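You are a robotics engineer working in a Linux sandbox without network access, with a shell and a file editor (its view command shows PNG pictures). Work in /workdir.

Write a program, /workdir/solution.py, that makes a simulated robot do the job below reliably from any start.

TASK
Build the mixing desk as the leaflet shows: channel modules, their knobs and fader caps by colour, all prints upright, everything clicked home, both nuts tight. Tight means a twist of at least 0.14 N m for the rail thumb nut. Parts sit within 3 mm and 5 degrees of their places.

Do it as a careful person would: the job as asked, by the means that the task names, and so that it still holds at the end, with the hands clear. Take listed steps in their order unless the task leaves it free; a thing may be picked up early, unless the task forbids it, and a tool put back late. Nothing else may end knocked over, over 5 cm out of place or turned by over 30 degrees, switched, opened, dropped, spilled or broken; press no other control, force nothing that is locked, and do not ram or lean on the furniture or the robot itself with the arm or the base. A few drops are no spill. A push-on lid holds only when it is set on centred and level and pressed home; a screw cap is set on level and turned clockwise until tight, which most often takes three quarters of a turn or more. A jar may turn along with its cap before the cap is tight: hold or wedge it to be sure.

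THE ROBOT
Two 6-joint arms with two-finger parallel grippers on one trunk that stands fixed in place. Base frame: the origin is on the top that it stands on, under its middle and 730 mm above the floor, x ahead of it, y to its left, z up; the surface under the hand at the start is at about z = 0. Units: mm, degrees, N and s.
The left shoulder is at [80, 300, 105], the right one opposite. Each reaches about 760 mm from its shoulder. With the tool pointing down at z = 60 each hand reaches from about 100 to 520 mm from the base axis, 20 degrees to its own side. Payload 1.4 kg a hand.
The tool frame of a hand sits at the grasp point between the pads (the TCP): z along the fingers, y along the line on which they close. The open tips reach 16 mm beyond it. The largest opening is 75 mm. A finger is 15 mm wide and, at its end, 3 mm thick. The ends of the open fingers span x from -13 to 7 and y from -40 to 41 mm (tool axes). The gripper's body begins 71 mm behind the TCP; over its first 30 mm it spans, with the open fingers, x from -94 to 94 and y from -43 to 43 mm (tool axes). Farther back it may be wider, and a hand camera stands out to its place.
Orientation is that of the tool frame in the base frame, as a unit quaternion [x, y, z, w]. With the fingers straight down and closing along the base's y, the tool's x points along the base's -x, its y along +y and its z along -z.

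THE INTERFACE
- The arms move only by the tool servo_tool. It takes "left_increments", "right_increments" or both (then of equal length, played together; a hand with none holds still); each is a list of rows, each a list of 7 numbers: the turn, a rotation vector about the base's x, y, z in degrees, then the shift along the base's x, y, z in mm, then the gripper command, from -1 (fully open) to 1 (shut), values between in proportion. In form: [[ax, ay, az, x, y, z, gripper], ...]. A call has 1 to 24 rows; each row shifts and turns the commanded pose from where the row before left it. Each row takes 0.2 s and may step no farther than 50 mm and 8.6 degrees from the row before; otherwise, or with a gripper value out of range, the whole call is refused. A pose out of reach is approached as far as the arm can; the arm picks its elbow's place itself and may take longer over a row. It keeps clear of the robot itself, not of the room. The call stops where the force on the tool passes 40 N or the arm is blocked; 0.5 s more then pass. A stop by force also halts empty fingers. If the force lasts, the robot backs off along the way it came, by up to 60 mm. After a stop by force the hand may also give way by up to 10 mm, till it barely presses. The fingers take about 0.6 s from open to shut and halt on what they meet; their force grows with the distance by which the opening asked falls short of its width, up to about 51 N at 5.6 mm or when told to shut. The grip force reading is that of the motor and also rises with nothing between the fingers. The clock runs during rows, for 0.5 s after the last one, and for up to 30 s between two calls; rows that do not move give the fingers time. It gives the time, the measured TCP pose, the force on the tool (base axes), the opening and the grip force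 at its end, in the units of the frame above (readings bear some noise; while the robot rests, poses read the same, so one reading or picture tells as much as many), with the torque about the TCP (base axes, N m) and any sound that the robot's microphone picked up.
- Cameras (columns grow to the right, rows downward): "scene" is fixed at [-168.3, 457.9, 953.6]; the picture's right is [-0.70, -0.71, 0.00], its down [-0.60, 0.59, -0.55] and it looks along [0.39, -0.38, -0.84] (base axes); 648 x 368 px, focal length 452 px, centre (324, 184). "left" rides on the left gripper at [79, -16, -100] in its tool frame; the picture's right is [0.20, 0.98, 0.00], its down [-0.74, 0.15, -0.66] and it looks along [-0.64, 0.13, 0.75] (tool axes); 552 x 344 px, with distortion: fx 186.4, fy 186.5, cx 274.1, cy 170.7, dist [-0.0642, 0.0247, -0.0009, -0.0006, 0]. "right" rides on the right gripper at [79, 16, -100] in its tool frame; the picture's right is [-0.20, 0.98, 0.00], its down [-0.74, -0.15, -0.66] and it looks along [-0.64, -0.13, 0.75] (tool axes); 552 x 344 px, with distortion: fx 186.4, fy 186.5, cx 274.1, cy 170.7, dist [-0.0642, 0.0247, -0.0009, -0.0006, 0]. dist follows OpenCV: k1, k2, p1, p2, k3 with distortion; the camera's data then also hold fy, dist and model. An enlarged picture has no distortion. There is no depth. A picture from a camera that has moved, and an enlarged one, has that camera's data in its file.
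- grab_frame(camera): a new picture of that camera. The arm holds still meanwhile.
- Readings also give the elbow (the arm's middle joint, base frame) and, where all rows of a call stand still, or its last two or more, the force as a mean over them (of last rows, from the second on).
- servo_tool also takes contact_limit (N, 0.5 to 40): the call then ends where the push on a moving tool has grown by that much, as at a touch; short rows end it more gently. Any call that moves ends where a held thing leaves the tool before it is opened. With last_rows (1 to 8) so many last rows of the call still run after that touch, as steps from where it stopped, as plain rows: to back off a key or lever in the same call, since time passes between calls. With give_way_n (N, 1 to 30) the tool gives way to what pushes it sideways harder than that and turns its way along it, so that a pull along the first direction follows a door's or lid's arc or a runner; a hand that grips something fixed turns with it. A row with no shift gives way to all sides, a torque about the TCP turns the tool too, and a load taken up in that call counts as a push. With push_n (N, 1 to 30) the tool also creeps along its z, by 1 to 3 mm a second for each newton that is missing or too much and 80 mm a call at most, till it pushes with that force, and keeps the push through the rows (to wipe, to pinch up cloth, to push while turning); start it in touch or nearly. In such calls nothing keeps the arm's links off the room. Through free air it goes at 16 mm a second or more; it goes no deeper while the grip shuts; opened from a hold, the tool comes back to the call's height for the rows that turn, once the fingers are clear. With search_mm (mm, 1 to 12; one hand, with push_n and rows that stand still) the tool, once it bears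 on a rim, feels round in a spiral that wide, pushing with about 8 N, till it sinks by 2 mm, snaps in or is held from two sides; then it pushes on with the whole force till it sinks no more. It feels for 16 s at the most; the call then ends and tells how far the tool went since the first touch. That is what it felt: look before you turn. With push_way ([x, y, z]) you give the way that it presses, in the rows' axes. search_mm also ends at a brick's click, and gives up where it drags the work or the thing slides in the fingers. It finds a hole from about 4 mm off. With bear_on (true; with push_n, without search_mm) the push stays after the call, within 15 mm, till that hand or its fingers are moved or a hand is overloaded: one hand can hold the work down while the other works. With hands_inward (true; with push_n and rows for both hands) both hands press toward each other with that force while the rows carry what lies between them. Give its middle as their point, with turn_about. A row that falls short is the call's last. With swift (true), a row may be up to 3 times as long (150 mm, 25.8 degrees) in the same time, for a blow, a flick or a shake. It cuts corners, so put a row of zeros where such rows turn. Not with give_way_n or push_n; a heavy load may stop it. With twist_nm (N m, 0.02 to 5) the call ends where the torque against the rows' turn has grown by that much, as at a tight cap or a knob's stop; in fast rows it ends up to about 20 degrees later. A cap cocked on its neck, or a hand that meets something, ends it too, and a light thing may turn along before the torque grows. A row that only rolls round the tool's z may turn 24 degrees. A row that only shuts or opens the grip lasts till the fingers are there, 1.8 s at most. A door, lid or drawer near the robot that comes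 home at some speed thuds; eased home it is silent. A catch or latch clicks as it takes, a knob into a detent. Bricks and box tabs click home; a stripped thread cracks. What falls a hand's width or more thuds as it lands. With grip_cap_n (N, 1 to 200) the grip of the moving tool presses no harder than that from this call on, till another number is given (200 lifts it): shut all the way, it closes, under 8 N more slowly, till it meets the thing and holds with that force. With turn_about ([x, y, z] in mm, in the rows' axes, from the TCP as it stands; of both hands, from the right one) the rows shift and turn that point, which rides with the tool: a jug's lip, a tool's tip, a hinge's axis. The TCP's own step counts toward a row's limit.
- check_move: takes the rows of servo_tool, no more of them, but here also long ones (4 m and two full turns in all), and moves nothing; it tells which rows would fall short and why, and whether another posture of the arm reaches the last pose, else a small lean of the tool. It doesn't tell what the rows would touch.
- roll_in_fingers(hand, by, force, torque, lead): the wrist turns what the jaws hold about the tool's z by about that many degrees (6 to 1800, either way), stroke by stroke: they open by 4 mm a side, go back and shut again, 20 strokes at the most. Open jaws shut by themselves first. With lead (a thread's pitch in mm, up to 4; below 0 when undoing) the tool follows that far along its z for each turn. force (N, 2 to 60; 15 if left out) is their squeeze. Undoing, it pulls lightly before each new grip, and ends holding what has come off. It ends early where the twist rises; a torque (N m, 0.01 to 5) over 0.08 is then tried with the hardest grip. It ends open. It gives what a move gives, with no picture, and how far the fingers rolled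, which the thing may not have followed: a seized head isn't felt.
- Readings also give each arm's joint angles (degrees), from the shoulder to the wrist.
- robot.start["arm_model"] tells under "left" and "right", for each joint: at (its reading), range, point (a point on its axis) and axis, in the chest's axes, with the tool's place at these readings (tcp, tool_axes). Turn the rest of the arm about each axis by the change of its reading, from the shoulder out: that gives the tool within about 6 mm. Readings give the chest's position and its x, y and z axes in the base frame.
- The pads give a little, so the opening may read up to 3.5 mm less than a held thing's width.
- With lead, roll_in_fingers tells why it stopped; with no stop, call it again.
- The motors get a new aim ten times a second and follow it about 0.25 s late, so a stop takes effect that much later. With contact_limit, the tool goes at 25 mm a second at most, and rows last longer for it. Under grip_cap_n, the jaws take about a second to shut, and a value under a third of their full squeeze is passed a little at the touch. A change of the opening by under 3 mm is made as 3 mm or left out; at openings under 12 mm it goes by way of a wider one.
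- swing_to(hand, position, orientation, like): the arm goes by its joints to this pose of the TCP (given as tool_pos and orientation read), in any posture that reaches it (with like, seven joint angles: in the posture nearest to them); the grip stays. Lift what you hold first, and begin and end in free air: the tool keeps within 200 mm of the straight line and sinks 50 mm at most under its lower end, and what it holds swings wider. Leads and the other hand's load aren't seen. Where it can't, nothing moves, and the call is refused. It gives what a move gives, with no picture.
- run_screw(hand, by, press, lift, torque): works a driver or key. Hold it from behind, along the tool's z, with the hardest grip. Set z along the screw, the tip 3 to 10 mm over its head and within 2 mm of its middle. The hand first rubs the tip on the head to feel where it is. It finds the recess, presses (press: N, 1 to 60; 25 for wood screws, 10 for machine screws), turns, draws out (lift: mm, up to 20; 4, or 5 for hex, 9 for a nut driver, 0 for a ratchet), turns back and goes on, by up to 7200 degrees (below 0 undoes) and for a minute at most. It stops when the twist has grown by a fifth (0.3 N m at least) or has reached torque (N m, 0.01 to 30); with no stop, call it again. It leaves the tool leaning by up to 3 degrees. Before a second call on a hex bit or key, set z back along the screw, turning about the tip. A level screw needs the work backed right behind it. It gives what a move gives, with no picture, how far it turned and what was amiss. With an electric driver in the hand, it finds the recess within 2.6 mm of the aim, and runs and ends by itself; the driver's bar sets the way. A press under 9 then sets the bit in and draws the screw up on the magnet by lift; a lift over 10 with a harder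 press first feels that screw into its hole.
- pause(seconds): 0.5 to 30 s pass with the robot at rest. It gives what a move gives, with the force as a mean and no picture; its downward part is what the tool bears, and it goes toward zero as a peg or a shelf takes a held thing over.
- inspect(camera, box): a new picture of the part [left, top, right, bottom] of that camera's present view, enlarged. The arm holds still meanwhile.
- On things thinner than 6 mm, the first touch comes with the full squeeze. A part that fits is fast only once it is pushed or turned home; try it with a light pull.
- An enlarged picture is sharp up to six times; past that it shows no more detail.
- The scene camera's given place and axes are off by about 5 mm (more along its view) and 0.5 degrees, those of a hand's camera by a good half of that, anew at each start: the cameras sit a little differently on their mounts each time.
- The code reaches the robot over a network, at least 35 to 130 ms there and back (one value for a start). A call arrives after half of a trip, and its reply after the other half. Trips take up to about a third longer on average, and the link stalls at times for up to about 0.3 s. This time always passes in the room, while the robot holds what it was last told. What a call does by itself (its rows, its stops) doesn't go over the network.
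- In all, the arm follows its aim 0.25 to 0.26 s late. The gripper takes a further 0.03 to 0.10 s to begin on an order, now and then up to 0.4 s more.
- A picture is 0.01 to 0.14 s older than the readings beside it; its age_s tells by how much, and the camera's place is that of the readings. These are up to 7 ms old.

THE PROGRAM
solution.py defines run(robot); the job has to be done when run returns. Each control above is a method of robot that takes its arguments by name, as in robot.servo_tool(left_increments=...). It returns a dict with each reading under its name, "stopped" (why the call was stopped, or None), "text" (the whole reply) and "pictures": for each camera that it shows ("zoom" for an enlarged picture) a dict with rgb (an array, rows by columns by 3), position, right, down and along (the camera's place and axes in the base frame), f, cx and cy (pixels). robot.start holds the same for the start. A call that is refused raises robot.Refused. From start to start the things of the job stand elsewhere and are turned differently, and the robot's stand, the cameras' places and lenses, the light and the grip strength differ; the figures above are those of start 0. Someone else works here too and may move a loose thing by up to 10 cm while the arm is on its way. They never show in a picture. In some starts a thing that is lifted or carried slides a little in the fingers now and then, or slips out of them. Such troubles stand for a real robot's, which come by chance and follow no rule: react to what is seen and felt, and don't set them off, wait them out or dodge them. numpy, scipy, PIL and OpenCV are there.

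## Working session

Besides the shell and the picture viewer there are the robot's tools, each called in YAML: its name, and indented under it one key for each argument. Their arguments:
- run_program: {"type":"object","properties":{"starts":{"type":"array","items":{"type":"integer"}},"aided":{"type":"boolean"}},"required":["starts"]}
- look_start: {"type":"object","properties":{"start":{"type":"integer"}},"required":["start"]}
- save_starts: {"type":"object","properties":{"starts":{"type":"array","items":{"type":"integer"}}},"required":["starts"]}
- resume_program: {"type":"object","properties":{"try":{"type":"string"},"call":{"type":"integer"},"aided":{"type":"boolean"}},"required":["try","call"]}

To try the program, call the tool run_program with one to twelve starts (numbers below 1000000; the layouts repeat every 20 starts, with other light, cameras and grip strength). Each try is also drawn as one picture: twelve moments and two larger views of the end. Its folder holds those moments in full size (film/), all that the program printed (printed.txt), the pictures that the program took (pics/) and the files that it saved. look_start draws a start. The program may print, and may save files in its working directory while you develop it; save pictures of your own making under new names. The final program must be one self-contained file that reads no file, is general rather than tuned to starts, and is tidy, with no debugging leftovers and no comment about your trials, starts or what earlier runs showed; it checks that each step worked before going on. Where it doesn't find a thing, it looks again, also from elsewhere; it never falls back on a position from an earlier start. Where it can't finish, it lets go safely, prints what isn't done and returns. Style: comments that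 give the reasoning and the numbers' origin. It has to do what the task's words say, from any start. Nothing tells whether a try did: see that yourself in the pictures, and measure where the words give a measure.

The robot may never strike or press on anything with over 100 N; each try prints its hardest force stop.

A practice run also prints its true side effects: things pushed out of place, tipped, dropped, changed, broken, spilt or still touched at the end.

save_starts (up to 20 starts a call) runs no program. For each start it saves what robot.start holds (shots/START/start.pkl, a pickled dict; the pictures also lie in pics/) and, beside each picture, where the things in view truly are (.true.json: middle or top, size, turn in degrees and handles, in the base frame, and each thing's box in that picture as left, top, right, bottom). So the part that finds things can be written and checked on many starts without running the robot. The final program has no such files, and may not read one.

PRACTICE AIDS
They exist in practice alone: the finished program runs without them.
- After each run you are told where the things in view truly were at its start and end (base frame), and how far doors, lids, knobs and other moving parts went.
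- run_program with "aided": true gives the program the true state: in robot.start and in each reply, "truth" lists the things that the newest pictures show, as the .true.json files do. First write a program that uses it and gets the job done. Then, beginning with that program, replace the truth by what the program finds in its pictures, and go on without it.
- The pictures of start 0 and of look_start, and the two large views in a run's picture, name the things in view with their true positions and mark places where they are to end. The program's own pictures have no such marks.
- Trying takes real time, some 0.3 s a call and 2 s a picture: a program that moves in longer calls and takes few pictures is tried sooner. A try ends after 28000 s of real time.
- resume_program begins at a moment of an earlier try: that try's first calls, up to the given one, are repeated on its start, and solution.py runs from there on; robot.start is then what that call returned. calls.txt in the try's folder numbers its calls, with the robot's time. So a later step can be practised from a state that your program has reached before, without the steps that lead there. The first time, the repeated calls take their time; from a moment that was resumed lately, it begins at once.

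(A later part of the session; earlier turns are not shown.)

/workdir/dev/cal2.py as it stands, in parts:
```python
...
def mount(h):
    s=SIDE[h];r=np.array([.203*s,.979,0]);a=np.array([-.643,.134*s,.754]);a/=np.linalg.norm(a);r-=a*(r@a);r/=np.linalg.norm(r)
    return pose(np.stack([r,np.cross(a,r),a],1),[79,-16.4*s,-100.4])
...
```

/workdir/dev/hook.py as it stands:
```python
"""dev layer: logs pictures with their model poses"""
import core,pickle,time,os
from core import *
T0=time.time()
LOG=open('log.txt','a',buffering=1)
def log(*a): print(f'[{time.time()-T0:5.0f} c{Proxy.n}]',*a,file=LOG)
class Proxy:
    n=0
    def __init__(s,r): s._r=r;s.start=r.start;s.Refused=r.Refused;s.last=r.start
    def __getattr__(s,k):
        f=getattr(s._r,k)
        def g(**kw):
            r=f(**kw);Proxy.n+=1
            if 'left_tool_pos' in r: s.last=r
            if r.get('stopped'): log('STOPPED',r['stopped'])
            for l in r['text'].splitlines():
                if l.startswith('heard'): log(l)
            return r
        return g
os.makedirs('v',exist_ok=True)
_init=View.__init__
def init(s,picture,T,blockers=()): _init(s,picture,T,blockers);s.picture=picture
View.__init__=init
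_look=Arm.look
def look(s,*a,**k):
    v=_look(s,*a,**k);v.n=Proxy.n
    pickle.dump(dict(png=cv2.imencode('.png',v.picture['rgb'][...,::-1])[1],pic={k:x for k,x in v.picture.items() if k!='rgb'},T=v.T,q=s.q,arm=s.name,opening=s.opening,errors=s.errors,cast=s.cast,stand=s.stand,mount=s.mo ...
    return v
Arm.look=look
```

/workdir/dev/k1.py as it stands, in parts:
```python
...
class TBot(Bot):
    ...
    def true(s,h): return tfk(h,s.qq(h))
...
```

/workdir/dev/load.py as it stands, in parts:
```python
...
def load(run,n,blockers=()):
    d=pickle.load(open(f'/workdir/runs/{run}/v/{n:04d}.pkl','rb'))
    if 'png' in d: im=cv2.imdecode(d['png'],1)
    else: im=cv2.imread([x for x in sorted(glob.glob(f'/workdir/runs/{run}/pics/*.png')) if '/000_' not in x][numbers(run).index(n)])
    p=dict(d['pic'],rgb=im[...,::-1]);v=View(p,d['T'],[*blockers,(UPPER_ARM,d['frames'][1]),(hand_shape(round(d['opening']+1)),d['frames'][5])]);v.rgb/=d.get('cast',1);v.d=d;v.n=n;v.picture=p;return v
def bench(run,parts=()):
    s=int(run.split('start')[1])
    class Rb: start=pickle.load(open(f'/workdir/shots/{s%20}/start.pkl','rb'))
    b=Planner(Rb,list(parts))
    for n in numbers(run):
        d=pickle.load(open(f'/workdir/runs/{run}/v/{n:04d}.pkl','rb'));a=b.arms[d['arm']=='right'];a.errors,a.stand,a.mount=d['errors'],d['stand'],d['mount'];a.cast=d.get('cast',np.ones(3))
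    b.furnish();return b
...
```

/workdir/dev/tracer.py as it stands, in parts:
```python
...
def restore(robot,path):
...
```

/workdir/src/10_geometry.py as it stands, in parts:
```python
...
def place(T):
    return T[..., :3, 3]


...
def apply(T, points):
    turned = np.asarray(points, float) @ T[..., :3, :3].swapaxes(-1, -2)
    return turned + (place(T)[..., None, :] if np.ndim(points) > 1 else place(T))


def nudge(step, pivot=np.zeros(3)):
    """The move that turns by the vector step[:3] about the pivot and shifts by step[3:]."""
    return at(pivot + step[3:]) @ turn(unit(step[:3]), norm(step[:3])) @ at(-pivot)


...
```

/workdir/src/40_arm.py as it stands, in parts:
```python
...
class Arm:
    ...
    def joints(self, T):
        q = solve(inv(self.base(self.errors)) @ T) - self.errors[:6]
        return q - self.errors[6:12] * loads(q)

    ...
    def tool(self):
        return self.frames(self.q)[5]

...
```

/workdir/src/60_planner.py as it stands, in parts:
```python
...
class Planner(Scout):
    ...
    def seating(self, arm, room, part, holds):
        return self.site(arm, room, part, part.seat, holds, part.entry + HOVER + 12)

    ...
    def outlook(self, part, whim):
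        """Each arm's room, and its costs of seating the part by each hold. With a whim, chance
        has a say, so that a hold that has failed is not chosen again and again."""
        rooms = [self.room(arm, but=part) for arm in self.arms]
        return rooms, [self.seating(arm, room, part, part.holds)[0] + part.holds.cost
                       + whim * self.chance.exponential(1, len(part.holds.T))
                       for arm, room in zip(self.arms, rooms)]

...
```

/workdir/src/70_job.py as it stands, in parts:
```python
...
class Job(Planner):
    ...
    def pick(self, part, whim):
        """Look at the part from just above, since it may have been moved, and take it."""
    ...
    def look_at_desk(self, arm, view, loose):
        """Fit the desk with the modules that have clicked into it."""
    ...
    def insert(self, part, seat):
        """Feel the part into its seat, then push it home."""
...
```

View /workdir/runs/017_start0/film.png

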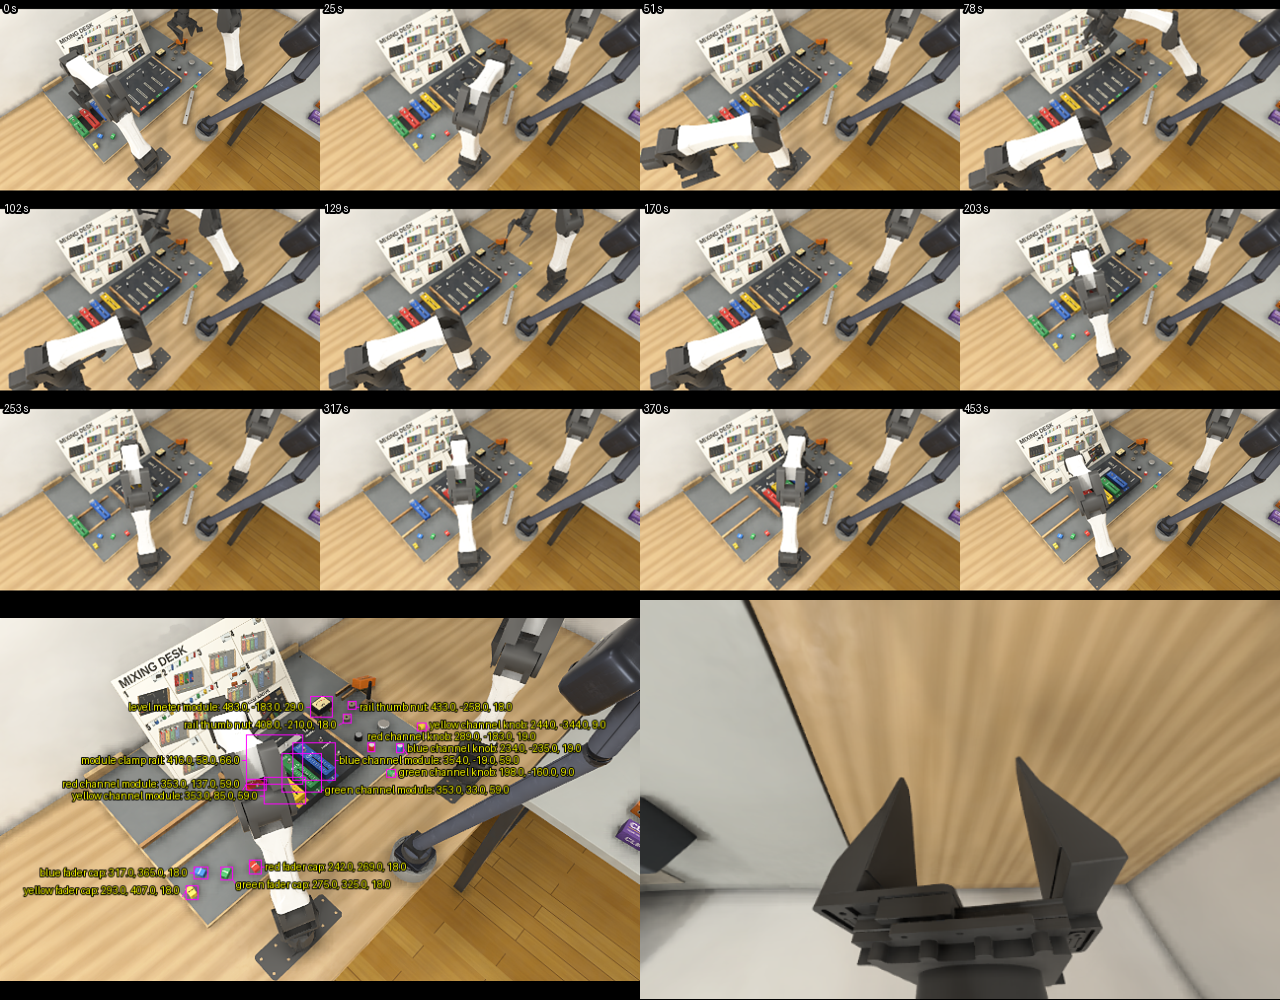

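```bash
cd /workdir; grep -v -E '  load|  desk|study' runs/017_start1/log.txt | cut -c1-190 | tail -75
```

```text
[  369 c145]   at [-1.7 -0.3 28.7] tilt [ 0.1 -0.1] feet [-36.7  -0.6  33.3   0.1] F [0.7 0.4 0.2]
[  375 c147]   at [ 0.2 -1.3 14.6] tilt [ 0.4 -0.2] feet [-34.7  -1.3  35.3  -1.1] F [-0.4 -0.2  0.2]
[  394 c153]   at [ 0.9  0.3 13.5] tilt [0.3 0.1] feet [-34.1   0.4  35.9   0.4] F [-0.4  1.  -0.9]
[  412 c159]   at [ 0.7  0.2 12.8] tilt [ 0.1 -0.2] feet [-34.3   0.2  35.7   0.2] F [ 0.5 -0.8  0.3]
[  429 c165]   at [-0.9  0.8 12. ] tilt [0.2 0.4] feet [-36.    0.6  34.    1.1] F [ 1.5 -0.4 -0.6]
[  434 c167]   at [ 0.4  0.3 13.8] tilt [-0.1 -0.3] feet [-34.5   0.4  35.5   0.3] F [ 1.3 -1.1 -0.4]
[  449 c173]   at [-0.4 -0.7 12.5] tilt [0.3 0.3] feet [-35.5  -0.6  34.5  -0.6] F [ 0.4 -1.3 -0.4]
[  465 c179]   at [-0.2 -1.3 14.2] tilt [-0.5 -0.3] feet [-35.2  -1.3  34.8  -1.5] F [-0.8  0.7 -0.1]
[  477 c184]   at [ 0.1  0.4 13.2] tilt [-0.1 -0.1] feet [-34.9   0.4  35.1   0.4] F [-0.2 -0.4 -0.9]
[  495 c190]   press False 0.4:-2 -2.7:-0 -3.5:2 -5.5:5 -7.0:6 -7.8:7 side [0.3 0.1]
[  497 c191]   at [0.  0.1 6.3] tilt [0.1 0.3] feet [-35.1   0.   34.9   0.2] F [-0.5 -0.7  7.3]
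[  507 c195] heard: snap
[  507 c195]   press True -0.7:9 -1.8:13 -2.1:15 -5.5:12 side [-0.4  0.3]
[  508 c196]   at [0.2 0.2 1.6] tilt [-0.2 -0.1] feet [-34.8   0.1  35.2   0.2] F [-1.5  0.4 11.8]
[  517 c202] snapshot 202 green module
[  517 c202] choose green module left cost 2.1 lean 15 w 34.6 hold [-27.1   0.   21.6] 15
[  534 c214] SEAT green module lean 15 q [-55.  41.  61.  72. -14. -55.]
[  542 c216]   at [-0.9 -3.2 23.3] tilt [-0.2  0.4] feet [-35.9  -3.   34.1  -3.5] F [-0.8  0.1 -0.1]
[  547 c218]   at [ 1.  -0.6 14.4] tilt [-0.  -0.6] feet [-33.9  -0.5  36.1  -0.6] F [ 0.8  0.3 -0.3]
[  565 c224]   at [-0.8  2.5 12.7] tilt [1.4 0.3] feet [-35.9   2.7  34.1   2.8] F [ 0.9 -1.3  0.6]
[  584 c230]   at [-1.1 -1.1 13.8] tilt [-0.7  0.2] feet [-36.1  -1.   33.9  -1.5] F [ 0.3 -0.2 -0.2]
[  600 c235]   at [ 1.4  0.9 13. ] tilt [ 0.6 -0.3] feet [-33.5   0.8  36.5   1.2] F [-0.9  1.1 -1.4]
[  614 c241]   at [-0.3 -0.2 12.8] tilt [-0.5  0.1] feet [-35.3  -0.3  34.7  -0.4] F [ 0.4 -1.6 -0.7]
[  638 c248]   press False -1.4:-2 -2.4:-0 -4.4:-0 -5.8:4 -7.6:5 -9.0:6 -9.4:8 side [-0.3  0. ]
[  640 c249]   at [0.3 0.3 4.1] tilt [1.1 0.4] feet [-34.8   0.5  35.2   0.5] F [ 1.  -0.5  8.1]
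[  654 c253] heard: snap
[  654 c253]   press True -0.9:12 -2.7:11 -4.1:12 -5.8:13 side [0.6 0.4]
[  656 c254]   at [-0.2  0.   0.1] tilt [ 0.5 -0. ] feet [-35.2   0.   34.8   0.2] F [-0.4  0.9 12.6]
[  667 c260] snapshot 260 blue module
[  668 c260] choose blue module left cost 9.2 lean 45 w 34.6 hold [-36.  -0.  22.] 45
[  686 c272] SEAT blue module lean 45 q [-68.  38.  71.  54. -43. -61.]
[  693 c274]   at [-1.6  0.5 24.1] tilt [-0.2  0.6] feet [-36.7   0.2  33.3   0.7] F [-0.2  0.5 -0.1]
[  698 c276]   at [-0.3 -0.4 14.5] tilt [0.2 0.5] feet [-35.3  -0.7  34.7  -0. ] F [ 0.5 -0.4 -1.3]
[  716 c282]   at [ 1.   0.3 14.9] tilt [ 0.1 -0.1] feet [-34.    0.2  36.    0.4] F [-1.6  1.7 -1.4]
[  724 c285]   at [-0.1 -0.2 13.5] tilt [-0.5 -0.1] feet [-35.   -0.   35.   -0.6] F [ 0.4  0.6 -1.7]
[  742 c291]   at [-0.1  0.5 13. ] tilt [0.5 0.3] feet [-35.2   0.4  34.8   0.8] F [ 0.  -1.1  0.9]
[  758 c297]   at [ 0.  -0.5 14.1] tilt [-0.4  0. ] feet [-35.   -0.7  35.   -0.4] F [ 0.   0.3 -1.4]
[  765 c300]   at [ 0.2 -0.3 14.1] tilt [-0.1  0.1] feet [-34.8  -0.2  35.2  -0.4] F [ 0.6 -1.3 -0.6]
[  788 c307]   press False -0.9:0 -3.2:0 -4.8:2 -5.5:2 -6.1:4 -6.8:6 -7.7:8 side [0.5 0.5]
[  789 c308]   at [ 0.3 -0.5  8.9] tilt [ 0.5 -1.7] feet [-34.3  -0.1  35.7  -0.6] F [-4.9 -1.6  7.8]
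[  794 c310]   at [ 0.2 -0.2  9.3] tilt [ 0.3 -0.8] feet [-34.6  -0.1  35.3  -0.2] F [-2.9  1.  -0.3]
[  812 c316]   at [ 1.   1.6 11.9] tilt [0.1 0.3] feet [-34.    1.5  36.    1.7] F [ 1.9 -1.3 -0.9]
[  829 c322]   at [ 0.  -0.  13.8] tilt [-0.1  0.2] feet [-35.   -0.1  35.   -0. ] F [-0.5  1.5 -1.2]
[  846 c327]   press False -2.5:-1 -3.2:2 -3.3:5 -3.7:7 -4.3:9 side [0.5 2.2]
[  847 c328]   at [-0.2  1.  11.6] tilt [ 0.8 -0.9] feet [-35.    1.3  35.    1. ] F [-2.8  0.2  8.8]
[  852 c330]   at [ 0.7  0.3 10.7] tilt [ 0.9 -0.2] feet [-34.3   0.5  35.7   0.4] F [ 0.2  1.6 -1.5]
[  863 c334]   at [ 0.7  0.5 13.4] tilt [-0.3  0.2] feet [-34.3   0.4  35.7   0.4] F [ 1.  -1.  -0.7]
[  881 c340]   at [ 1.2  0.2 12.9] tilt [0.  0.3] feet [-33.9   0.1  36.1   0.3] F [ 0.1 -0.6  0.4]
[  898 c346]   at [ 1.2  0.6 12.3] tilt [ 0.1 -0.1] feet [-33.8   0.7  36.2   0.6] F [ 1.6 -3.  -0.9]
[  916 c352]   at [ 0.4  0.  13. ] tilt [-0.   0.1] feet [-34.6   0.   35.4   0. ] F [ 0.1 -0.3 -1.1]
[  940 c359]   press False -1.5:-0 -2.1:-0 -4.2:-1 -4.6:1 -5.4:6 -6.3:6 -6.7:9 side [1.3 1. ]
[  941 c360]   at [ 0.4 -0.2  8.9] tilt [ 0.9 -1.5] feet [-34.3  -0.2  35.7   0.2] F [-5.6 -1.1  8.9]
[  947 c362]   at [ 0.1 -1.   9.8] tilt [ 0.8 -0.5] feet [-34.8  -1.   35.2  -0.6] F [-1.   2.  -1.1]
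[  962 c367]   at [-0.4  0.2 12.4] tilt [0.2 0.3] feet [-35.5   0.3  34.5   0.2] F [-0.1  1.9 -1.9]
[  978 c372]   press False -2.1:-0 -3.0:1 -3.4:2 -4.3:6 -5.0:8 side [1.1 0.3]
[  979 c373]   at [ 0.3 -0.2  9.2] tilt [ 0.8 -0.9] feet [-34.5  -0.   35.5  -0. ] F [-4.9 -0.9  7.6]
[  985 c375]   at [ 0.2 -0.2  9.8] tilt [ 1.  -0.2] feet [-34.8  -0.   35.2  -0.1] F [-2.5  2.2  0.9]
[ 1003 c381]   at [ 0.9  2.2 11.5] tilt [ 0.2 -0. ] feet [-34.1   2.2  35.9   2.2] F [-0.8 -1.7 -1. ]
[ 1019 c387]   at [ 0.9  0.8 15.2] tilt [-0.1 -0. ] feet [-34.1   0.8  35.9   0.8] F [ 0.   0.6 -1.5]
[ 1029 c391]   at [ 0.5  1.1 12.7] tilt [0.2 0.1] feet [-34.5   1.1  35.5   1.2] F [ 0.4  0.4 -1.9]
[ 1045 c397]   at [-0.4  0.3 12.4] tilt [ 0.2 -0. ] feet [-35.4   0.3  34.6   0.3] F [ 0.4  0.2 -1.8]
[ 1050 c399]   at [-0.9 -0.1 14.2] tilt [-0.5 -0.1] feet [-35.9  -0.1  34.1  -0.4] F [-0.5 -1.9  0.4]
[ 1059 c403]   at [-0.6  0.1 14.2] tilt [0.1 0.2] feet [-35.7   0.1  34.3   0.1] F [-0.2  0.3 -0.8]
[ 1074 c409]   at [-0.1  0.8 12.2] tilt [-0.1  0. ] feet [-35.1   0.8  34.9   0.8] F [ 0.2 -1.1 -1.3]
[ 1087 c413]   press False -0.2:-2 -1.5:3 -2.0:5 -2.4:8 side [0.  1.1]
[ 1088 c414]   at [-0.5  1.3 11.2] tilt [ 0.3 -0.3] feet [-35.5   1.5  34.5   1.3] F [-3.3 -1.3  8.5]
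[ 1093 c416]   at [ 0.8  2.4 14.1] tilt [ 0.3 -0. ] feet [-34.2   2.5  35.8   2.4] F [-0.9  1.1 -1.4]
[ 1112 c422]   at [ 1.5 -0.3 14. ] tilt [-0.2 -0. ] feet [-33.5  -0.4  36.5  -0.2] F [-0.4  0.8 -0.8]
[ 1129 c428]   at [ 0.5 -1.  13.2] tilt [-0.1  0.1] feet [-34.5  -1.1  35.5  -0.9] F [-0.4 -1.1 -0.4]
[ 1134 c430]   at [ 0.6 -0.5 13.6] tilt [ 0.1 -0.3] feet [-34.3  -0.6  35.7  -0.3] F [ 0.2 -0.2 -1.1]
[ 1151 c436]   at [-0.9 -1.6 12.8] tilt [-0.1  0.1] feet [-35.9  -1.5  34.1  -1.7] F [-0.4  0.9 -2.1]
[ 1165 c441]   at [-0.3 -0.7 12.3] tilt [ 0.2 -0. ] feet [-35.3  -0.7  34.7  -0.7] F [ 0.7 -1.2 -0.4]
[ 1184 c447]   press False -0.1:-1 -3.0:0 -3.1:0 -4.2:2 -4.8:4 -5.4:8 side [0.7 0.8]
[ 1186 c448]   at [ 0.1 -0.2  9. ] tilt [ 0.8 -1.2] feet [-34.7  -0.3  35.3   0.2] F [-4.  -1.1  8.3]
[ 1190 c449] SETBACK it does not go in
```

```bash
cd /workdir; grep -v -E '  load|  desk|  at ' runs/017_start11/log.txt | cut -c1-190 | tail -42; echo; tail -22 runs/017_start14/log.txt | cut -c1-250;  grep -E 'choose|SEAT|press|missing' runs/017_start14/log.txt | cut -c1-150
```

```text
[  550 c241] study yellow module 241 True [ 39.6 199.1 -14.8] tilt 0.0 ev [1145.  480.  458.  295.]
[  563 c247] SEAT yellow module lean 0 q [-38.  17.  97.  66.  -0. -40.]
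[  599 c259]   press False -2.7:-0 -3.9:1 -4.9:2 -6.1:5 -8.3:9 side [-0.9 -0.4]
[  610 c264] heard: snap
[  610 c264]   press True -1.2:11 -2.1:14 -4.9:11 -6.4:16 side [ 0.1 -0.2]
[  622 c271] snapshot 271 green module
[  622 c271] choose green module left cost 0.6 lean 1 w 34.6 hold [ 0. -0. 22.] 0
[  626 c273] study green module 273 True [ 41.5 382.7 -15. ] tilt 0.0 ev [1154.  564.  542.  432.]
[  639 c282] SEAT green module lean 1 q [-44.  25.  86.  69.   1. -46.]
[  677 c297]   press False -1.4:-1 -2.8:-1 -4.0:1 -5.4:4 -7.4:5 -8.9:6 -9.6:10 side [-0.2 -0.2]
[  686 c301] heard: snap
[  686 c301]   press True -0.8:13 -3.1:11 -4.3:11 side [-0.3  0.2]
[  696 c308] snapshot 308 blue module
[  696 c308] choose blue module left cost 0.7 lean 0 w 34.6 hold [ 0.  0. 22.] 0
[  701 c310] study blue module 310 True [ 40.6 261.  -15. ] tilt 0.0 ev [1101.  515.  490.  353.]
[  711 c316] SEAT blue module lean 1 q [-49.  34.  72.  73.   0. -52.]
[  809 c353]   press False -0.2:-1 -2.1:-0 -3.5:1 -4.7:4 -6.9:6 -7.7:8 side [ 0.5 -0.6]
[  822 c358] heard: snap
[  822 c358]   press True -1.2:11 -2.0:13 -3.6:11 -5.6:12 side [-1.1 -0.4]
[  834 c365] snapshot 365 rail
[  835 c365] choose rail left cost 5.3 lean 13 w 18 hold [ 0.  20.  29.5] 0
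[  839 c367] study rail 367 True [-229.7   38.   -38. ] tilt 11.4 ev [867. 541.]
[  848 c373] PUT rail lean 3 at [-200.  -40.  -47.] tilt 0.0
[  859 c381] snapshot 381 rail
[  862 c383] study rail 383 True [-197.7  -41.9  -44.5] tilt 3.0 ev [314. 286.]
[  863 c384] study rail 384 True [-197.9  -41.4  -43.5] tilt 2.9 ev [588. 373.]
[  863 c384] choose rail left cost 5.1 lean 3 w 18 hold [-0.  20.  29.5] 0
[  867 c386] study rail 386 True [-198.6  -42.   -41.2] tilt 2.6 ev [867. 544.]
[  876 c392] PUT rail lean 3 at [-200.  -40.  -47.] tilt 0.0
[  885 c398] snapshot 398 rail
[  888 c400] study rail 400 True [-201.   -37.3  -36.8] tilt 4.1 ev [313. 283.]
[  889 c401] study rail 401 True [-200.9  -37.2  -37. ] tilt 5.8 ev [590. 504.]
[  889 c401] choose rail left cost 5.1 lean 6 w 18 hold [-0.  20.  29.5] 0
[  892 c403] study rail 403 True [-200.   -38.8  -38.2] tilt 7.8 ev [816. 734.]
[  901 c409] PUT rail lean 4 at [-200.  -40.  -47.] tilt 0.0
[  911 c415] snapshot 415 rail
[  914 c417] study rail 417 True [-201.2  -37.3  -37. ] tilt 3.1 ev [315. 285.]
[  915 c418] study rail 418 True [-201.1  -37.2  -37.1] tilt 4.9 ev [592. 493.]
[  915 c418] choose rail left cost 5.1 lean 5 w 18 hold [ 0.  20.  29.5] 0
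[  918 c420] study rail 420 True [-200.9  -38.8  -38. ] tilt 6.9 ev [848. 713.]
[  927 c426] PUT rail lean 4 at [-200.  -40.  -47.] tilt 0.0
[  940 c433] snapshot 433 end

[  686 c267]   desk 267 0.68 1594 [ 0.2 -0.1 -0.2  0.8 -0.8  1.3]
[  688 c269] snapshot 269 rail
[  688 c269] choose rail right cost 2.7 lean 0 w 18 hold [ 0.   0.  29.5] 0
[  693 c271] study rail 271 True [-204.9  231.8  -38.2] tilt 0.0 ev [654. 405.]
[  701 c277]   load 277 0.92 344 open 17.4 [ 2.2 -0.4 -0.   0.  -0.5  0.8]
[  701 c277] SEAT rail lean 2 q [ 17.  23.  86.  72.   0. -72.]
[  709 c279]   load 279 0.92 299 open 17.4 [ 0.4  0.2  0.1  0.6  0.1 -0.1]
[  709 c279]   desk 279 0.75 2579 [ 0.   0.2 -0.  -0.7 -0.3  1.1]
[  709 c279]   at [ 2.2  2.5 44.2] tilt [-0.3  1.7] feet [  2.2 -49.5   2.2  54.5] F [-1.  -0.8 -2.3]
[  712 c281]   load 281 0.92 299 open 17.4 [ 0.1  0.2  0.1  0.5  0.1 -0.1]
[  712 c281]   desk 281 0.73 2513 [-0.1  0.   0.   1.  -0.9 -0. ]
[  712 c281]   at [-2.1  0.8 37.1] tilt [-0.   0.7] feet [ -2.2 -51.2  -2.   52.8] F [ 1.4  0.3 -0.7]
[  720 c287]   load 287 0.93 299 open 17.4 [ 0.1  0.1  0.1  0.4  0.1 -0.1]
[  720 c287]   desk 287 0.73 2482 [-0.1  0.1  0.1 -0.2  0.6 -0.4]
[  720 c287]   at [-0.  -0.2 34.9] tilt [ 0.3 -0. ] feet [  0.1 -52.2  -0.2  51.8] F [-0.8 -0.2 -1.7]
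[  756 c305]   press False -1.1:-0 -3.5:-0 -5.2:-3 -7.7:-1 -9.7:-1 -11.8:-2 -14.8:-2 -16.2:-1 -18.8:-2 -21.1:-1 -23.7:-1 -25.4:-2 -28.4:-1 -30.2:-1 -32.2:-1 -34.3:-1 -34.8:5 -35.4:7 side [0.5 0.7]
[  757 c306]   load 306 0.85 299 open 17.4 [ 0.3  0.1  0.2  0.8  0.1 -0.4]
[  757 c306]   desk 306 0.73 2062 [ 0.   0.2  0.   0.2  0.  -0.7]
[  757 c306]   at [-0.1 -0.2  0.6] tilt [-0.2  0.4] feet [ -0.2 -52.2  -0.1  51.8] F [0.7 1.  7.2]
[  795 c316]   press False -0.5:8 -0.7:15 -1.2:18 -1.9:20 -2.7:23 -4.0:26 -5.4:26 -6.7:27 -8.5:29 -8.8:34 side [-2.  -2.7]
[  796 c317]   load 317 0.90 299 open 17.4 [-0.8 -0.5  0.4  0.6  0.4 -0.8]
[  796 c317] SETBACK the desk is not seen well enough
[  239 c101] missing []
[  241 c102] choose red module right cost 1.8 lean 15 w 34.6 hold [-27.1   0.   21.6] 15
[  258 c109] SEAT red module lean 15 q [ 30.  -0. 116.  49.   8.  29.]
[  329 c131]   press False -1.3:-1 -2.8:-1 -5.1:2 -6.2:4 -8.7:6 -9.2:7 side [ 0.2 -0.4]
[  342 c135]   press True -1.5:12 -3.2:12 -5.3:12 side [-0.1  0.3]
[  357 c142] choose yellow module right cost 0.7 lean 1 w 34.6 hold [-0.  0. 22.] 0
[  374 c151] SEAT yellow module lean 0 q [ 15.  13. 102.  62.   1.  16.]
[  439 c172]   press False -1.2:-0 -3.1:0 -4.7:1 -5.9:4 -8.0:4 -9.0:9 side [-0.6 -0.5]
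[  451 c176]   press True -1.1:12 -2.6:11 -4.7:10 side [-0.5 -0.1]
[  464 c183] choose green module right cost 3.4 lean 31 w 34.6 hold [-6.   0.  20.4] 30
[  478 c191] SEAT green module lean 30 q [  9. -16. 133.  32.   5.   9.]
[  579 c225]   press False -2.1:-2 -3.8:-1 -5.1:1 -6.3:4 -7.7:5 -9.2:8 side [0.4 0.2]
[  592 c229]   press True -1.5:12 -3.3:13 -5.5:15 side [-0.2 -0.5]
[  605 c236] choose blue module right cost 1.1 lean 16 w 34.6 hold [-3.1  0.  21.6] 15
[  621 c245] SEAT blue module lean 15 q [ -3.  -3. 119.  47.   0.  -3.]
[  659 c257]   press False -2.2:-1 -4.2:-1 -5.3:4 -7.0:5 -8.9:6 -9.9:9 side [-0.6 -0.5]
[  675 c262]   press True -1.3:14 -3.9:12 -4.9:16 -6.4:19 side [-0.8  0.5]
[  688 c269] choose rail right cost 2.7 lean 0 w 18 hold [ 0.   0.  29.5] 0
[  701 c277] SEAT rail lean 2 q [ 17.  23.  86.  72.   0. -72.]
[  756 c305]   press False -1.1:-0 -3.5:-0 -5.2:-3 -7.7:-1 -9.7:-1 -11.8:-2 -14.8:-2 -16.2:-1 -18.8:-2 -21.1:-1 -23.7:-1 -25.4:-2 -28.4:-1 -30.2:-1 -3
[  795 c316]   press False -0.5:8 -0.7:15 -1.2:18 -1.9:20 -2.7:23 -4.0:26 -5.4:26 -6.7:27 -8.5:29 -8.8:34 side [-2.  -2.7]
```

```bash
cd /workdir; ls runs/017_start1; sed -n 145,150p runs/017_start1/calls.txt | cut -c1-300; head -48 runs/017_start1/log.txt | cut -c1-150
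```

```text
calls.txt
film
film.png
log.txt
pics
printed.txt
s
solution.py
v
145 224.4 s inspect
146 225.7 s servo_tool
147 225.7 s inspect
148 226.8 s servo_tool
149 227.8 s servo_tool
150 228.8 s servo_tool
[  105 c46] calibrated
[  110 c49] study red knob 49 True [-150.6 -195.9  -29.2] tilt 0.0 ev [66. 14.]
[  111 c49] study yellow module 48 True [ 36.8 200.9 -12.5] tilt 8.5 ev [179. 106. 150.  26.]
[  113 c50] study yellow module 50 True [ 37.7 200.4 -13.8] tilt 0.2 ev [495. 200. 269.  82.]
[  114 c51] study green knob 51 True [-140.1 -148.3  -29.8] tilt 0.0 ev [66.  9.]
[  127 c55] study blue module 55 True [ 37.4 261.7 -13.6] tilt 5.0 ev [210. 113.  85.  66.]
[  128 c56] study blue module 56 True [ 37.6 261.3 -14.4] tilt 1.3 ev [463. 211. 128.  76.]
[  129 c57] study blue fader cap 57 True [-126.1  307.   -29.9] tilt 0.0 ev [63. 42. 38. 42.]
[  157 c65] study rail 55 True [-234.    32.4  -37.1] tilt 1.1 ev [189. 175.]
[  159 c66] study rail 66 True [-234.5   32.2  -37.6] tilt 0.9 ev [366. 309.]
[  163 c68] study red module 68 True [ 38.8 323.3 -14.1] tilt 3.1 ev [276.  93.  61. 107.]
[  165 c69] study red module 69 True [ 39.9 324.  -15.2] tilt 0.9 ev [603. 234. 202. 159.]
[  166 c70] study red fader cap 70 True [-176.8  144.5  -37.1] tilt 90.0 ev [47. 45. 47. 45.]
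[  167 c71] study yellow fader cap 71 True [-142.3  372.1  -29.1] tilt 0.1 ev [60. 27. 37. 30.]
[  168 c71] study green module 68 True [ 40.2 385.  -15.6] tilt 0.4 ev [287. 151. 134. 119.]
[  169 c72] study green module 72 True [ 39.7 384.7 -14.6] tilt 0.0 ev [620. 331. 301. 178.]
[  170 c73] study green fader cap 73 True [-181.3  283.2  -35. ] tilt 28.6 ev [57. 30. 30. 30.]
[  236 c91] study meter 91 True [ 38.4 292.7 -23.9] tilt 103.5 ev [15. 10. 10. 15.]
[  264 c101] study left nut 101 True [  24.5 -200.2  -28.2] tilt 0.1 ev [58. 30.]
[  265 c102] study phones knob 102 True [ -15.3 -184.7  -29.8] tilt 0.0 ev [62. 10.]
[  270 c105] study aerial 105 True [  24.  -320.    22.3] tilt 0.0 ev [ 87. -15.]
[  280 c107] study yellow knob 107 True [-111.1 -317.7  -29.2] tilt 0.0 ev [53. 11.]
[  282 c108] study blue knob 108 True [-106.5 -286.7  -29.5] tilt 0.0 ev [68. 11.]
[  311 c124] study battery 124 False [-170.2 -342.6  -16.9] tilt 175.9 ev [0. 0. 0. 0.]
[  321 c127] study master knob 127 True [ -41.5 -291.   -28.7] tilt 0.0 ev [42.  5.]
[  325 c129] study right nut 129 True [  23.5 -260.6  -28.7] tilt 0.0 ev [61. 45.]
[  325 c129] missing []
[  326 c130] snapshot 130 red module
[  326 c130] SETBACK no hand can get at it
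[  328 c131] snapshot 131 red module
[  328 c131] SETBACK no hand can get at it
[  329 c132] snapshot 132 red module
[  329 c132] SETBACK no hand can get at it
[  331 c133] snapshot 133 red module
[  331 c133] SETBACK no hand can get at it
[  332 c134] snapshot 134 yellow module
[  332 c134] choose yellow module left cost 0.5 lean 15 w 34.6 hold [-3.1 -0.  21.6] 15
[  345 c137] study yellow module 137 True [ 37.8 202.  -15. ] tilt 0.0 ev [837. 358. 387. 176.]
[  362 c143]   load 143 0.81 678 open 33.2 [-0.2  0.5  0.5 -0.2 -0.4  1.1]
[  362 c143] SEAT yellow module lean 15 q [-48.  34.  72.  66. -14. -49.]
[  369 c145]   load 145 0.81 735 open 33.2 [-0.4  0.6 -0.2 -0.  -0.1  1.1]
[  369 c145]   desk 145 0.86 1440 [ 0.  -0.   0.1 -1.   0.6 -1.1]
[  369 c145]   at [-1.7 -0.3 28.7] tilt [ 0.1 -0.1] feet [-36.7  -0.6  33.3   0.1] F [0.7 0.4 0.2]
[  375 c147]   load 147 0.78 735 open 33.2 [-0.4  0.3 -0.2  0.  -0.1  0.7]
[  375 c147]   desk 147 0.84 1543 [-0.1  0.   0.1  0.6  0.8  0. ]
[  375 c147]   at [ 0.2 -1.3 14.6] tilt [ 0.4 -0.2] feet [-34.7  -1.3  35.3  -1.1] F [-0.4 -0.2  0.2]
[  394 c153]   load 153 0.78 756 open 33.2 [-0.7  0.3 -0.2 -0.   0.   0.8]
[  394 c153]   desk 153 0.84 1507 [-0.   0.   0.1 -0.4 -0.4 -0.1]
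```

```bash
cd /workdir
cat >> dev/hook.py <<'E'
TRAIL=open('trail.pkl','ab')
_play=Arm.play
def play(s,path,*a,**k):
    a0=s.aim
    try: _play(s,path,*a,**k)
    finally: pickle.dump(('play',Proxy.n,s.name,a0,s.aim,s.q,s.force,s.torque,s.opening),TRAIL);TRAIL.flush()
Arm.play=play
E
cat > solution.py <<'E'
import sys;sys.path.insert(0,'/workdir/dev')
from tracer import *
def run(robot):
    b=restore(robot,'/workdir/runs/017_start0/s/0211.pkl')
    p=b.parts[2]
    b.pick(p,0);arm=b.arm
    rooms,_=b.outlook(p,0)
    c,tools=b.seating(arm,rooms[0],p,Holds(inv(b.held)[None],np.array([b.width]),None))
    b.go(arm,arm.joints(at(0,0,30)@tools[0]),but=p)
    rng=np.random.default_rng(0);home=arm.aim.copy()
    for k in range(70):
        if k<30:
            d=np.zeros(6);j=[0,0,4,5,3][k//6] ;d[j]=[.3,.3,.3,-.3,-.3,-.3][k%6]*(1 if j==0 else 2);goal=arm.aim+d
        else: goal=home+rng.normal(0,1,6)*np.array([.35,.3,.3,.5,.6,.6])
        arm.play([goal])
        view=arm.look([(p.shape,arm.tool@b.held)],apply(arm.tool@b.held,p.shape.centre),90)
        desk=b.look_at_desk(arm,view,p)
        pickle.dump(('look',Proxy.n,arm.name,view.T,desk.T,desk.information),TRAIL);TRAIL.flush()
E
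```

```text
(no output)
```

resume_program:
  try: "017_start0"
  call: 211

```text
start 0: the program ran to its end; ended at 369 s after 152 calls; force stops 0; side effects: desk green is still touched; picture: runs/018_start0/film.png
truly, at the start (base frame, mm): module clamp rail middle [138.0, -37.0, 10.0], turned -60.0 degrees; red channel module middle [429.0, 346.0, 34.0], turned -90.0 degrees; red channel knob middle [289.0, -183.0, 19.0], turned 35.0 degrees; green channel module middle [429.0, 407.0, 34.0], turned -90.0 degrees; yellow channel module middle [429.0, 224.0, 34.0], turned -90.0 degrees; green channel knob middle [198.0, -160.0, 9.0], turned -89.0 degrees; green fader cap middle [275.0, 325.0, 18.0], turned 24.0 degrees; yellow fader cap middle [293.0, 407.0, 18.0], turned -95.0 degrees; blue channel module middle [429.0, 285.0, 34.0], turned -90.0 degrees; blue channel knob middle [234.0, -235.0, 19.0], turned 102.0 degrees; blue fader cap middle [317.0, 365.0, 18.0], turned 115.0 degrees; yellow channel knob middle [244.0, -344.0, 9.0], turned -7.0 degrees; rail thumb nut middle [408.0, -210.0, 18.0], turned 174.0 degrees; rail thumb nut middle [433.0, -258.0, 18.0], turned -13.0 degrees; level meter module middle [483.0, -183.0, 29.0], turned -90.0 degrees; plug-in battery pack middle [464.0, -342.0, 24.0], turned 83.0 degrees
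truly, at the end (base frame, mm): module clamp rail middle [138.0, -37.0, 10.0], turned -60.0 degrees; red channel module middle [353.0, 137.0, 59.0], turned -90.0 degrees; red channel knob middle [289.0, -183.0, 19.0], turned 35.0 degrees; red fader cap middle [242.0, 269.0, 18.0], turned -93.0 degrees; green channel module middle [358.0, 32.0, 92.0], turned -90.0 degrees; yellow channel module middle [353.0, 85.0, 59.0], turned -90.0 degrees; green channel knob middle [198.0, -160.0, 9.0], turned -89.0 degrees; green fader cap middle [275.0, 325.0, 18.0], turned 24.0 degrees; yellow fader cap middle [293.0, 407.0, 18.0], turned -95.0 degrees; blue channel module middle [429.0, 285.0, 34.0], turned -90.0 degrees; blue channel knob middle [234.0, -235.0, 19.0], turned 102.0 degrees; blue fader cap middle [317.0, 365.0, 18.0], turned 115.0 degrees; yellow channel knob middle [244.0, -344.0, 9.0], turned -7.0 degrees; rail thumb nut middle [408.0, -210.0, 18.0], turned 174.0 degrees; rail thumb nut middle [433.0, -258.0, 18.0], turned -13.0 degrees; level meter module middle [483.0, -183.0, 29.0], turned -90.0 degrees
```

```bash
cd /workdir; cat > dev/bl.py <<'E'
from load import *
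run=sys.argv[1]
rec=[];f=open(f'/workdir/runs/{run}/trail.pkl','rb')
while 1:
    try: rec.append(pickle.load(f))
    except EOFError: break
b=bench(run);arm=b.arms[0]
rows=[];last=None
for r in rec:
    if r[0]=='play': last=r
    else:
        _,n,_,C,D,I=r;q=last[5];true=inv(D)@C   # true camera
        tool=true@inv(arm.mount@nudge(arm.errors[18:]))
        rows.append((last[4],q,arm.joints(tool)-q,last[6],last[7],place(tool)))
A,Q,H,F,Tq,P=(np.array(c) for c in zip(*rows))
np.set_printoptions(precision=2)
for k in range(len(A)): print(k,(A[k]-A[0]),(A[k]-Q[k]),H[k]-H.mean(0))
pickle.dump((A,Q,H,F,Tq,P),open('/tmp/bl.pkl','wb'))
E
cd dev; python bl.py 018_start0 | tr -s ' '
```

```text
0 [0. 0. 0. 0. 0. 0.] [ 0.07 0.18 -0.16 0.01 0.04 0.08] [-0.16 0.01 0.02 -0.03 0.03 -0.03]
1 [0.3 0. 0. 0. 0. 0. ] [ 0.06 -0.06 0.39 -0. 0.04 0.06] [-0.15 -0.02 -0.05 0.05 0.03 0. ]
2 [0.6 0. 0. 0. 0. 0. ] [ 0.02 -0.28 0.76 -0.45 0.04 0.02] [-0.16 -0.03 -0.01 -0.06 -0.02 -0.03]
3 [0.3 0. 0. 0. 0. 0. ] [-0.03 -0.2 0.43 -0.2 0.04 -0.12] [ 0.08 0. 0.03 0.01 -0.01 0.05]
4 [0. 0. 0. 0. 0. 0.] [-0.23 -0.21 0.38 -0.14 0.04 -0.13] [ 0.12 -0. 0.04 -0.03 -0.02 0.04]
5 [-0.3 0. 0. 0. 0. 0. ] [-0.19 -0.08 0.11 0.09 0.04 -0.19] [ 0.09 0.08 -0.1 0.09 -0.01 -0.03]
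6 [0. 0. 0. 0. 0. 0.] [-0.04 -0.19 0.32 -0.01 0.04 -0.23] [-0.03 0.02 -0.08 0.03 0.01 -0. ]
7 [0.3 0. 0. 0. 0. 0. ] [-0.01 -0.2 0.26 0.16 0.04 -0.21] [-0.14 0.04 -0.09 0.09 0.01 -0.05]
8 [0.6 0. 0. 0. 0. 0. ] [ 0.06 -0.14 0.04 0.13 0.04 -0.23] [-0.13 -0.03 0.12 -0.1 0. -0.04]
9 [0.3 0. 0. 0. 0. 0. ] [-0.12 -0.13 -0.02 0.18 0.04 -0.21] [-0.02 -0.01 0.04 -0.03 -0.01 -0. ]
10 [0. 0. 0. 0. 0. 0.] [-0.08 -0.03 -0.1 0.26 0.04 -0.07] [ 0.14 0.09 -0.12 0.08 -0.02 0.02]
11 [-0.3 0. 0. 0. 0. 0. ] [-0.12 -0.17 0.28 0.12 0.04 -0.11] [ 0.16 0.01 -0.05 0.01 0. 0.09]
12 [-0.3 0. 0. 0. 0.6 0. ] [-0.11 -0.34 0.37 0.1 0.24 -0.1 ] [ 0.17 0.03 -0.02 0.02 0.01 0.11]
13 [-0.3 0. 0. 0. 1.2 0. ] [-0.09 -0.42 0.35 -0.1 0.04 -0.18] [ 0.08 -0.08 0.1 -0.08 0.01 -0.02]
14 [-0.3 0. 0. 0. 1.8 0. ] [-0.16 -0.28 0.18 0.02 0.04 -0.15] [ 0.03 -0.01 0.04 -0.02 -0.03 0.02]
15 [-0.3 0. 0. 0. 1.2 0. ] [-0.15 -0.24 0.25 0.12 0.04 -0.14] [ 0.03 -0. 0.02 0.07 0.03 0.03]
16 [-0.3 0. 0. 0. 0.6 0. ] [-0.13 -0.18 0.09 0.13 -0.06 -0.12] [ 0.04 0. 0.02 -0. 0.05 0.05]
17 [-0.3 0. 0. 0. 0. 0. ] [-0.21 -0.31 0.46 -0.02 -0.26 -0.21] [-0.02 -0.09 0.09 -0.07 0.01 -0.03]
18 [-0.3 0. 0. 0. 0. 0.6] [-0.32 -0.58 0.89 -0.38 -0.26 -0.11] [-0.12 -0.03 -0.01 -0.01 -0. -0.1 ]
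19 [-0.3 0. 0. 0. 0. 1.2] [-0.31 -0.47 0.65 -0.26 -0.26 -0.01] [-0.11 -0.02 0.07 -0.07 -0.01 -0.04]
20 [-0.3 0. 0. 0. 0. 1.8] [-0.33 -0.5 0.84 -0.21 -0.26 -0.32] [-0.12 -0.06 0.08 -0.04 -0.03 -0.08]
21 [-0.3 0. 0. 0. 0. 1.2] [-0.25 -0.32 0.34 0.01 -0.26 -0.44] [-0.04 -0.03 0.09 -0.05 -0.02 -0.03]
22 [-0.3 0. 0. 0. 0. 0.6] [-0.2 -0.21 0.19 0.14 -0.26 -0.4 ] [ 0.01 0.05 -0.06 0.06 -0.01 0.04]
23 [-0.3 0. 0. 0. 0. 0. ] [-0.25 -0.22 0.29 0.05 -0.26 -0.74] [-0.02 0.01 0.04 -0.03 -0. 0.01]
24 [-0.3 0. 0. 0.6 0. 0. ] [-0.17 -0.29 0.45 -0.03 -0.26 -0.47] [ 0.04 0.06 -0.16 0.08 -0. -0.03]
25 [-0.3 0. 0. 1.2 0. 0. ] [-0.21 -0.29 0.27 0.25 -0.26 -0.5 ] [-0.01 -0.01 0.03 -0.04 -0.01 -0.06]
26 [-0.3 0. 0. 1.8 0. 0. ] [-0.15 -0.29 0.51 -0.1 -0.26 -0.14] [ 0.04 -0.02 -0.04 -0.04 -0.01 -0.03]
27 [-0.3 0. 0. 1.2 0. 0. ] [-0.18 -0.62 0.98 -0.43 -0.26 -0.18] [ 0.02 -0.03 0.09 -0.05 0.01 -0.04]
28 [-0.3 0. 0. 0.6 0. 0. ] [-0.16 -0.38 0.65 -0.44 -0.26 -0.15] [ 0.04 0. -0.04 0.02 -0. -0.02]
29 [-0.3 0. 0. 0. 0. 0. ] [-0.2 -0.25 0.41 -0.42 -0.26 -0.1 ] [ 0.01 0.02 -0.06 0.04 -0. 0.02]
30 [-0.26 -0.04 0.19 0.05 -0.32 0.22] [-0.17 -0.19 -0.03 0.05 -0.08 0.11] [-0.02 0.01 -0.06 0.07 0.04 0.04]
31 [ 0.16 0.28 -0.21 -0.63 -0.37 0.02] [-0.25 -0.36 0.6 -0.37 -0.13 -0.18] [-0.14 -0.08 0.14 -0.1 0.01 0.02]
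32 [-1.11 -0.07 -0.37 -0.37 -0.33 -0.19] [ 0.04 -0.54 0.86 -0.6 -0.09 -0.13] [ 0.12 -0.01 0.08 -0.07 0.03 0.03]
33 [-0.16 0.31 -0.04 0.68 -0.4 0.21] [ 0.12 0. 0.38 -0.09 -0.16 0.09] [-0.13 0.06 -0.18 0.08 0.01 -0.05]
34 [ 0.02 0.03 -0.22 -0.46 -0.27 0.13] [-0.08 -0.35 0.67 -0.46 -0.04 -0.16] [-0.13 -0.06 0.06 -0.03 0. -0.04]
35 [-0.65 -0.06 -0.05 0.27 0.13 0.21] [-0.14 -0.39 0.85 -0.27 -0.03 -0.17] [ 0.13 -0.04 0.03 0.01 -0.02 -0.02]
36 [-0.53 -0.04 0.24 0.75 -0.76 0.91] [-0.17 -0.3 0.79 -0.42 -0.12 -0.03] [-0.05 0.06 -0.12 0.04 0. -0.09]
37 [ 0.17 0.23 0.08 -0.16 0.87 1.18] [-0.09 -0.46 0.76 -0.22 0.11 -0.08] [-0.09 -0.04 0.15 -0.06 -0. -0.01]
38 [ 0.33 0.39 0.11 -0.6 -0. 0.39] [-0.08 -0.55 0.99 -0.52 -0.16 -0.21] [-0.08 0.01 -0.03 0.06 0.02 0.05]
39 [-0.75 0.12 0.13 0.35 -0.71 -0.4 ] [-0.26 -0.24 0.02 0.34 -0.37 -0.3 ] [ 0.13 0.1 -0.12 0.09 0.01 0.03]
40 [-0.45 -0.35 0.52 -0.25 0.2 -0.16] [-0.16 -0.71 0.81 -0.35 0.13 -0.15] [-0.04 0.01 -0.01 0.01 -0.02 0.01]
41 [ 0.25 0.4 0.19 -1.1 0.03 0.41] [-0.1 -0.49 0.86 -0.45 0.07 -0.14] [-0.06 0.03 -0.06 0.09 0. 0.03]
42 [ 0.05 -0.19 0.55 -0.66 -0.4 0.56] [-0.23 -0.58 0.97 -0.37 -0.06 -0.11] [ 0.02 -0.05 0.12 -0.09 -0.05 0. ]
43 [-0.28 0.6 0.06 -0.32 -0.23 -0.65] [-0.28 -0.05 0.3 0.12 0.02 -0.55] [ 0.18 -0.01 -0.01 0.05 0. 0.16]
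44 [-0.75 0.19 0.17 0.65 -0.45 1.01] [-0.25 -0.5 0.83 -0.29 -0.11 -0.08] [ 0.14 0.08 -0.05 0.02 0.04 0.03]
45 [-0.4 0.47 -0.13 -0.37 0.15 0.62] [-0.14 -0.23 0.43 -0.39 0.09 -0.31] [-0.05 -0. -0.02 -0.01 0.02 0.01]
46 [-0.24 -0.18 -0.4 -0.7 0.3 0.59] [-0.03 -0.37 0.43 -0.12 0.24 -0.38] [-0.09 -0.01 0.1 -0.04 -0.04 -0.05]
47 [-0.36 -0.32 0.26 -0.64 -0.43 0.37] [-0.09 -0.31 0.24 -0.11 -0.19 -0.35] [ 0.06 -0.05 0. -0. -0.04 -0.01]
48 [-1.09 0.12 -0.17 0.05 -0.05 0.12] [-0.13 -0.38 0.62 -0.12 0.1 -0.21] [ 0.15 -0.05 0.14 -0.07 0.02 0.08]
49 [-0.06 -0.23 0.43 0.36 0.51 0.7 ] [-0.12 -0.17 0.07 0.09 0.15 0.04] [-0.11 0.08 -0.31 0.13 0.02 -0.07]
50 [-0.02 0.25 0.02 -0.71 -0.08 -0.46] [-0.31 -0.48 0.9 -0.53 -0.04 -0.54] [-0.15 -0.08 0.08 -0.04 0. -0.04]
51 [-0.8 0.08 -0.17 -0.51 -0.63 0.16] [-0.35 -0.4 0.44 -0.32 -0.09 -0.18] [ 0.16 -0.05 0.17 -0.12 0.04 0.06]
52 [-0.17 0.4 -0. 0.52 0.84 0.69] [-0.24 0.21 -0.39 0.33 0.08 0.03] [-0.16 0.04 -0.02 -0.01 0.02 -0.08]
53 [-1.13 0.37 0.1 0.21 0.22 0.23] [-0.22 0.08 0.06 -0.12 -0.03 -0.26] [ 0.15 -0.02 0.03 -0.01 0.02 0.12]
54 [-0.19 -0.11 -0.57 -0.05 -0.48 0.65] [-0.13 -0.29 0.82 -0.64 -0.14 -0.09] [-0.15 0.06 -0.14 0.08 0.01 -0. ]
55 [-0.4 0.03 -0.25 -0.26 -0.01 -0.89] [-0.15 0.03 -0.07 -0.01 0.03 -0.64] [ 0.05 -0.05 0.12 -0.04 -0.02 0.04]
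56 [-0.19 -0.03 -0.36 -1.2 0.31 -0.18] [-0.14 -0.03 0.2 -0.33 -0.05 -0.02] [-0.12 0.04 -0.09 0.13 -0.05 -0.01]
57 [-0.49 -0.07 0.54 -0.02 0.05 -0.89] [-0.12 0.07 0.01 -0.1 -0.11 -0.12] [ 0.12 0.04 -0.13 0.05 0.02 0.05]
58 [0.28 0.28 0.32 0.02 0.55 0.22] [-0.1 0.11 0.29 -0.16 -0.01 -0.15] [-0.17 -0.07 0.06 -0.05 -0.02 -0.11]
59 [-0.09 -0.05 -0.44 0.51 -1.16 -0.14] [-0.2 -0.15 0.57 -0.36 -0.23 -0.36] [ 0.07 0.01 0. 0. -0.05 -0.04]
60 [-0.37 -0.31 0.18 -0.1 -0.26 0.31] [-0.15 -0.29 0.35 -0.36 0.28 -0.06] [ 0.1 -0.01 0.01 0.06 -0.04 0.01]
61 [-0.47 0.42 0.11 -0.24 -1.17 -0.78] [-0.08 0.33 -0.46 0.34 -0.02 -0.1 ] [ 0.14 0.01 0.04 -0.03 0.03 0.1 ]
62 [ 0.08 -0.02 -0.08 0.82 -0.77 -0.35] [-0.07 -0.09 -0.2 0.34 0.07 -0.09] [-0.15 -0. 0.08 -0.14 0.03 -0.1 ]
63 [-0.47 0.18 -0.2 -0.31 -0.96 0.44] [-0.23 -0.26 0.52 -0.37 -0.12 -0.12] [ 0.15 -0.03 0.03 0.02 0.01 0.01]
64 [-0.02 -0.14 0.05 -0.65 -0.28 0.83] [-0.11 -0.15 0.04 -0.1 0.15 0.14] [-0.13 0.03 0.01 -0.02 -0.03 -0.06]
65 [-0.25 0.69 -0.24 0.29 -0.12 0.34] [-0.19 0.08 -0.19 0.48 0.02 -0.19] [ 0.01 0.05 -0.14 0.11 -0.02 0.05]
66 [-0.3 -0.17 -0.26 1.53 -0.05 -1.21] [-0.16 -0.05 -0.2 0.39 -0.01 -0.16] [ 0.05 0.07 0.01 -0.08 0.02 0.06]
67 [-0.53 0.2 -0.15 0.68 0.6 -0.09] [-0.19 -0.25 0.19 -0.17 0.14 0.15] [ 0.14 -0. -0.03 -0.02 -0.02 0.06]
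68 [-0.47 -0.3 -0.21 -0.74 0.72 0.95] [-0.18 -0.11 -0.51 0.5 0.26 0.05] [ 0.03 0. 0.06 -0.01 -0.04 -0.08]
69 [-0.74 -0.35 -0.53 -0.48 -1.86 -0.69] [-0.14 -0.23 -0.08 0.07 -0.03 -0.48] [ 0.07 -0.02 -0.04 -0.02 -0.01 0.01]
```

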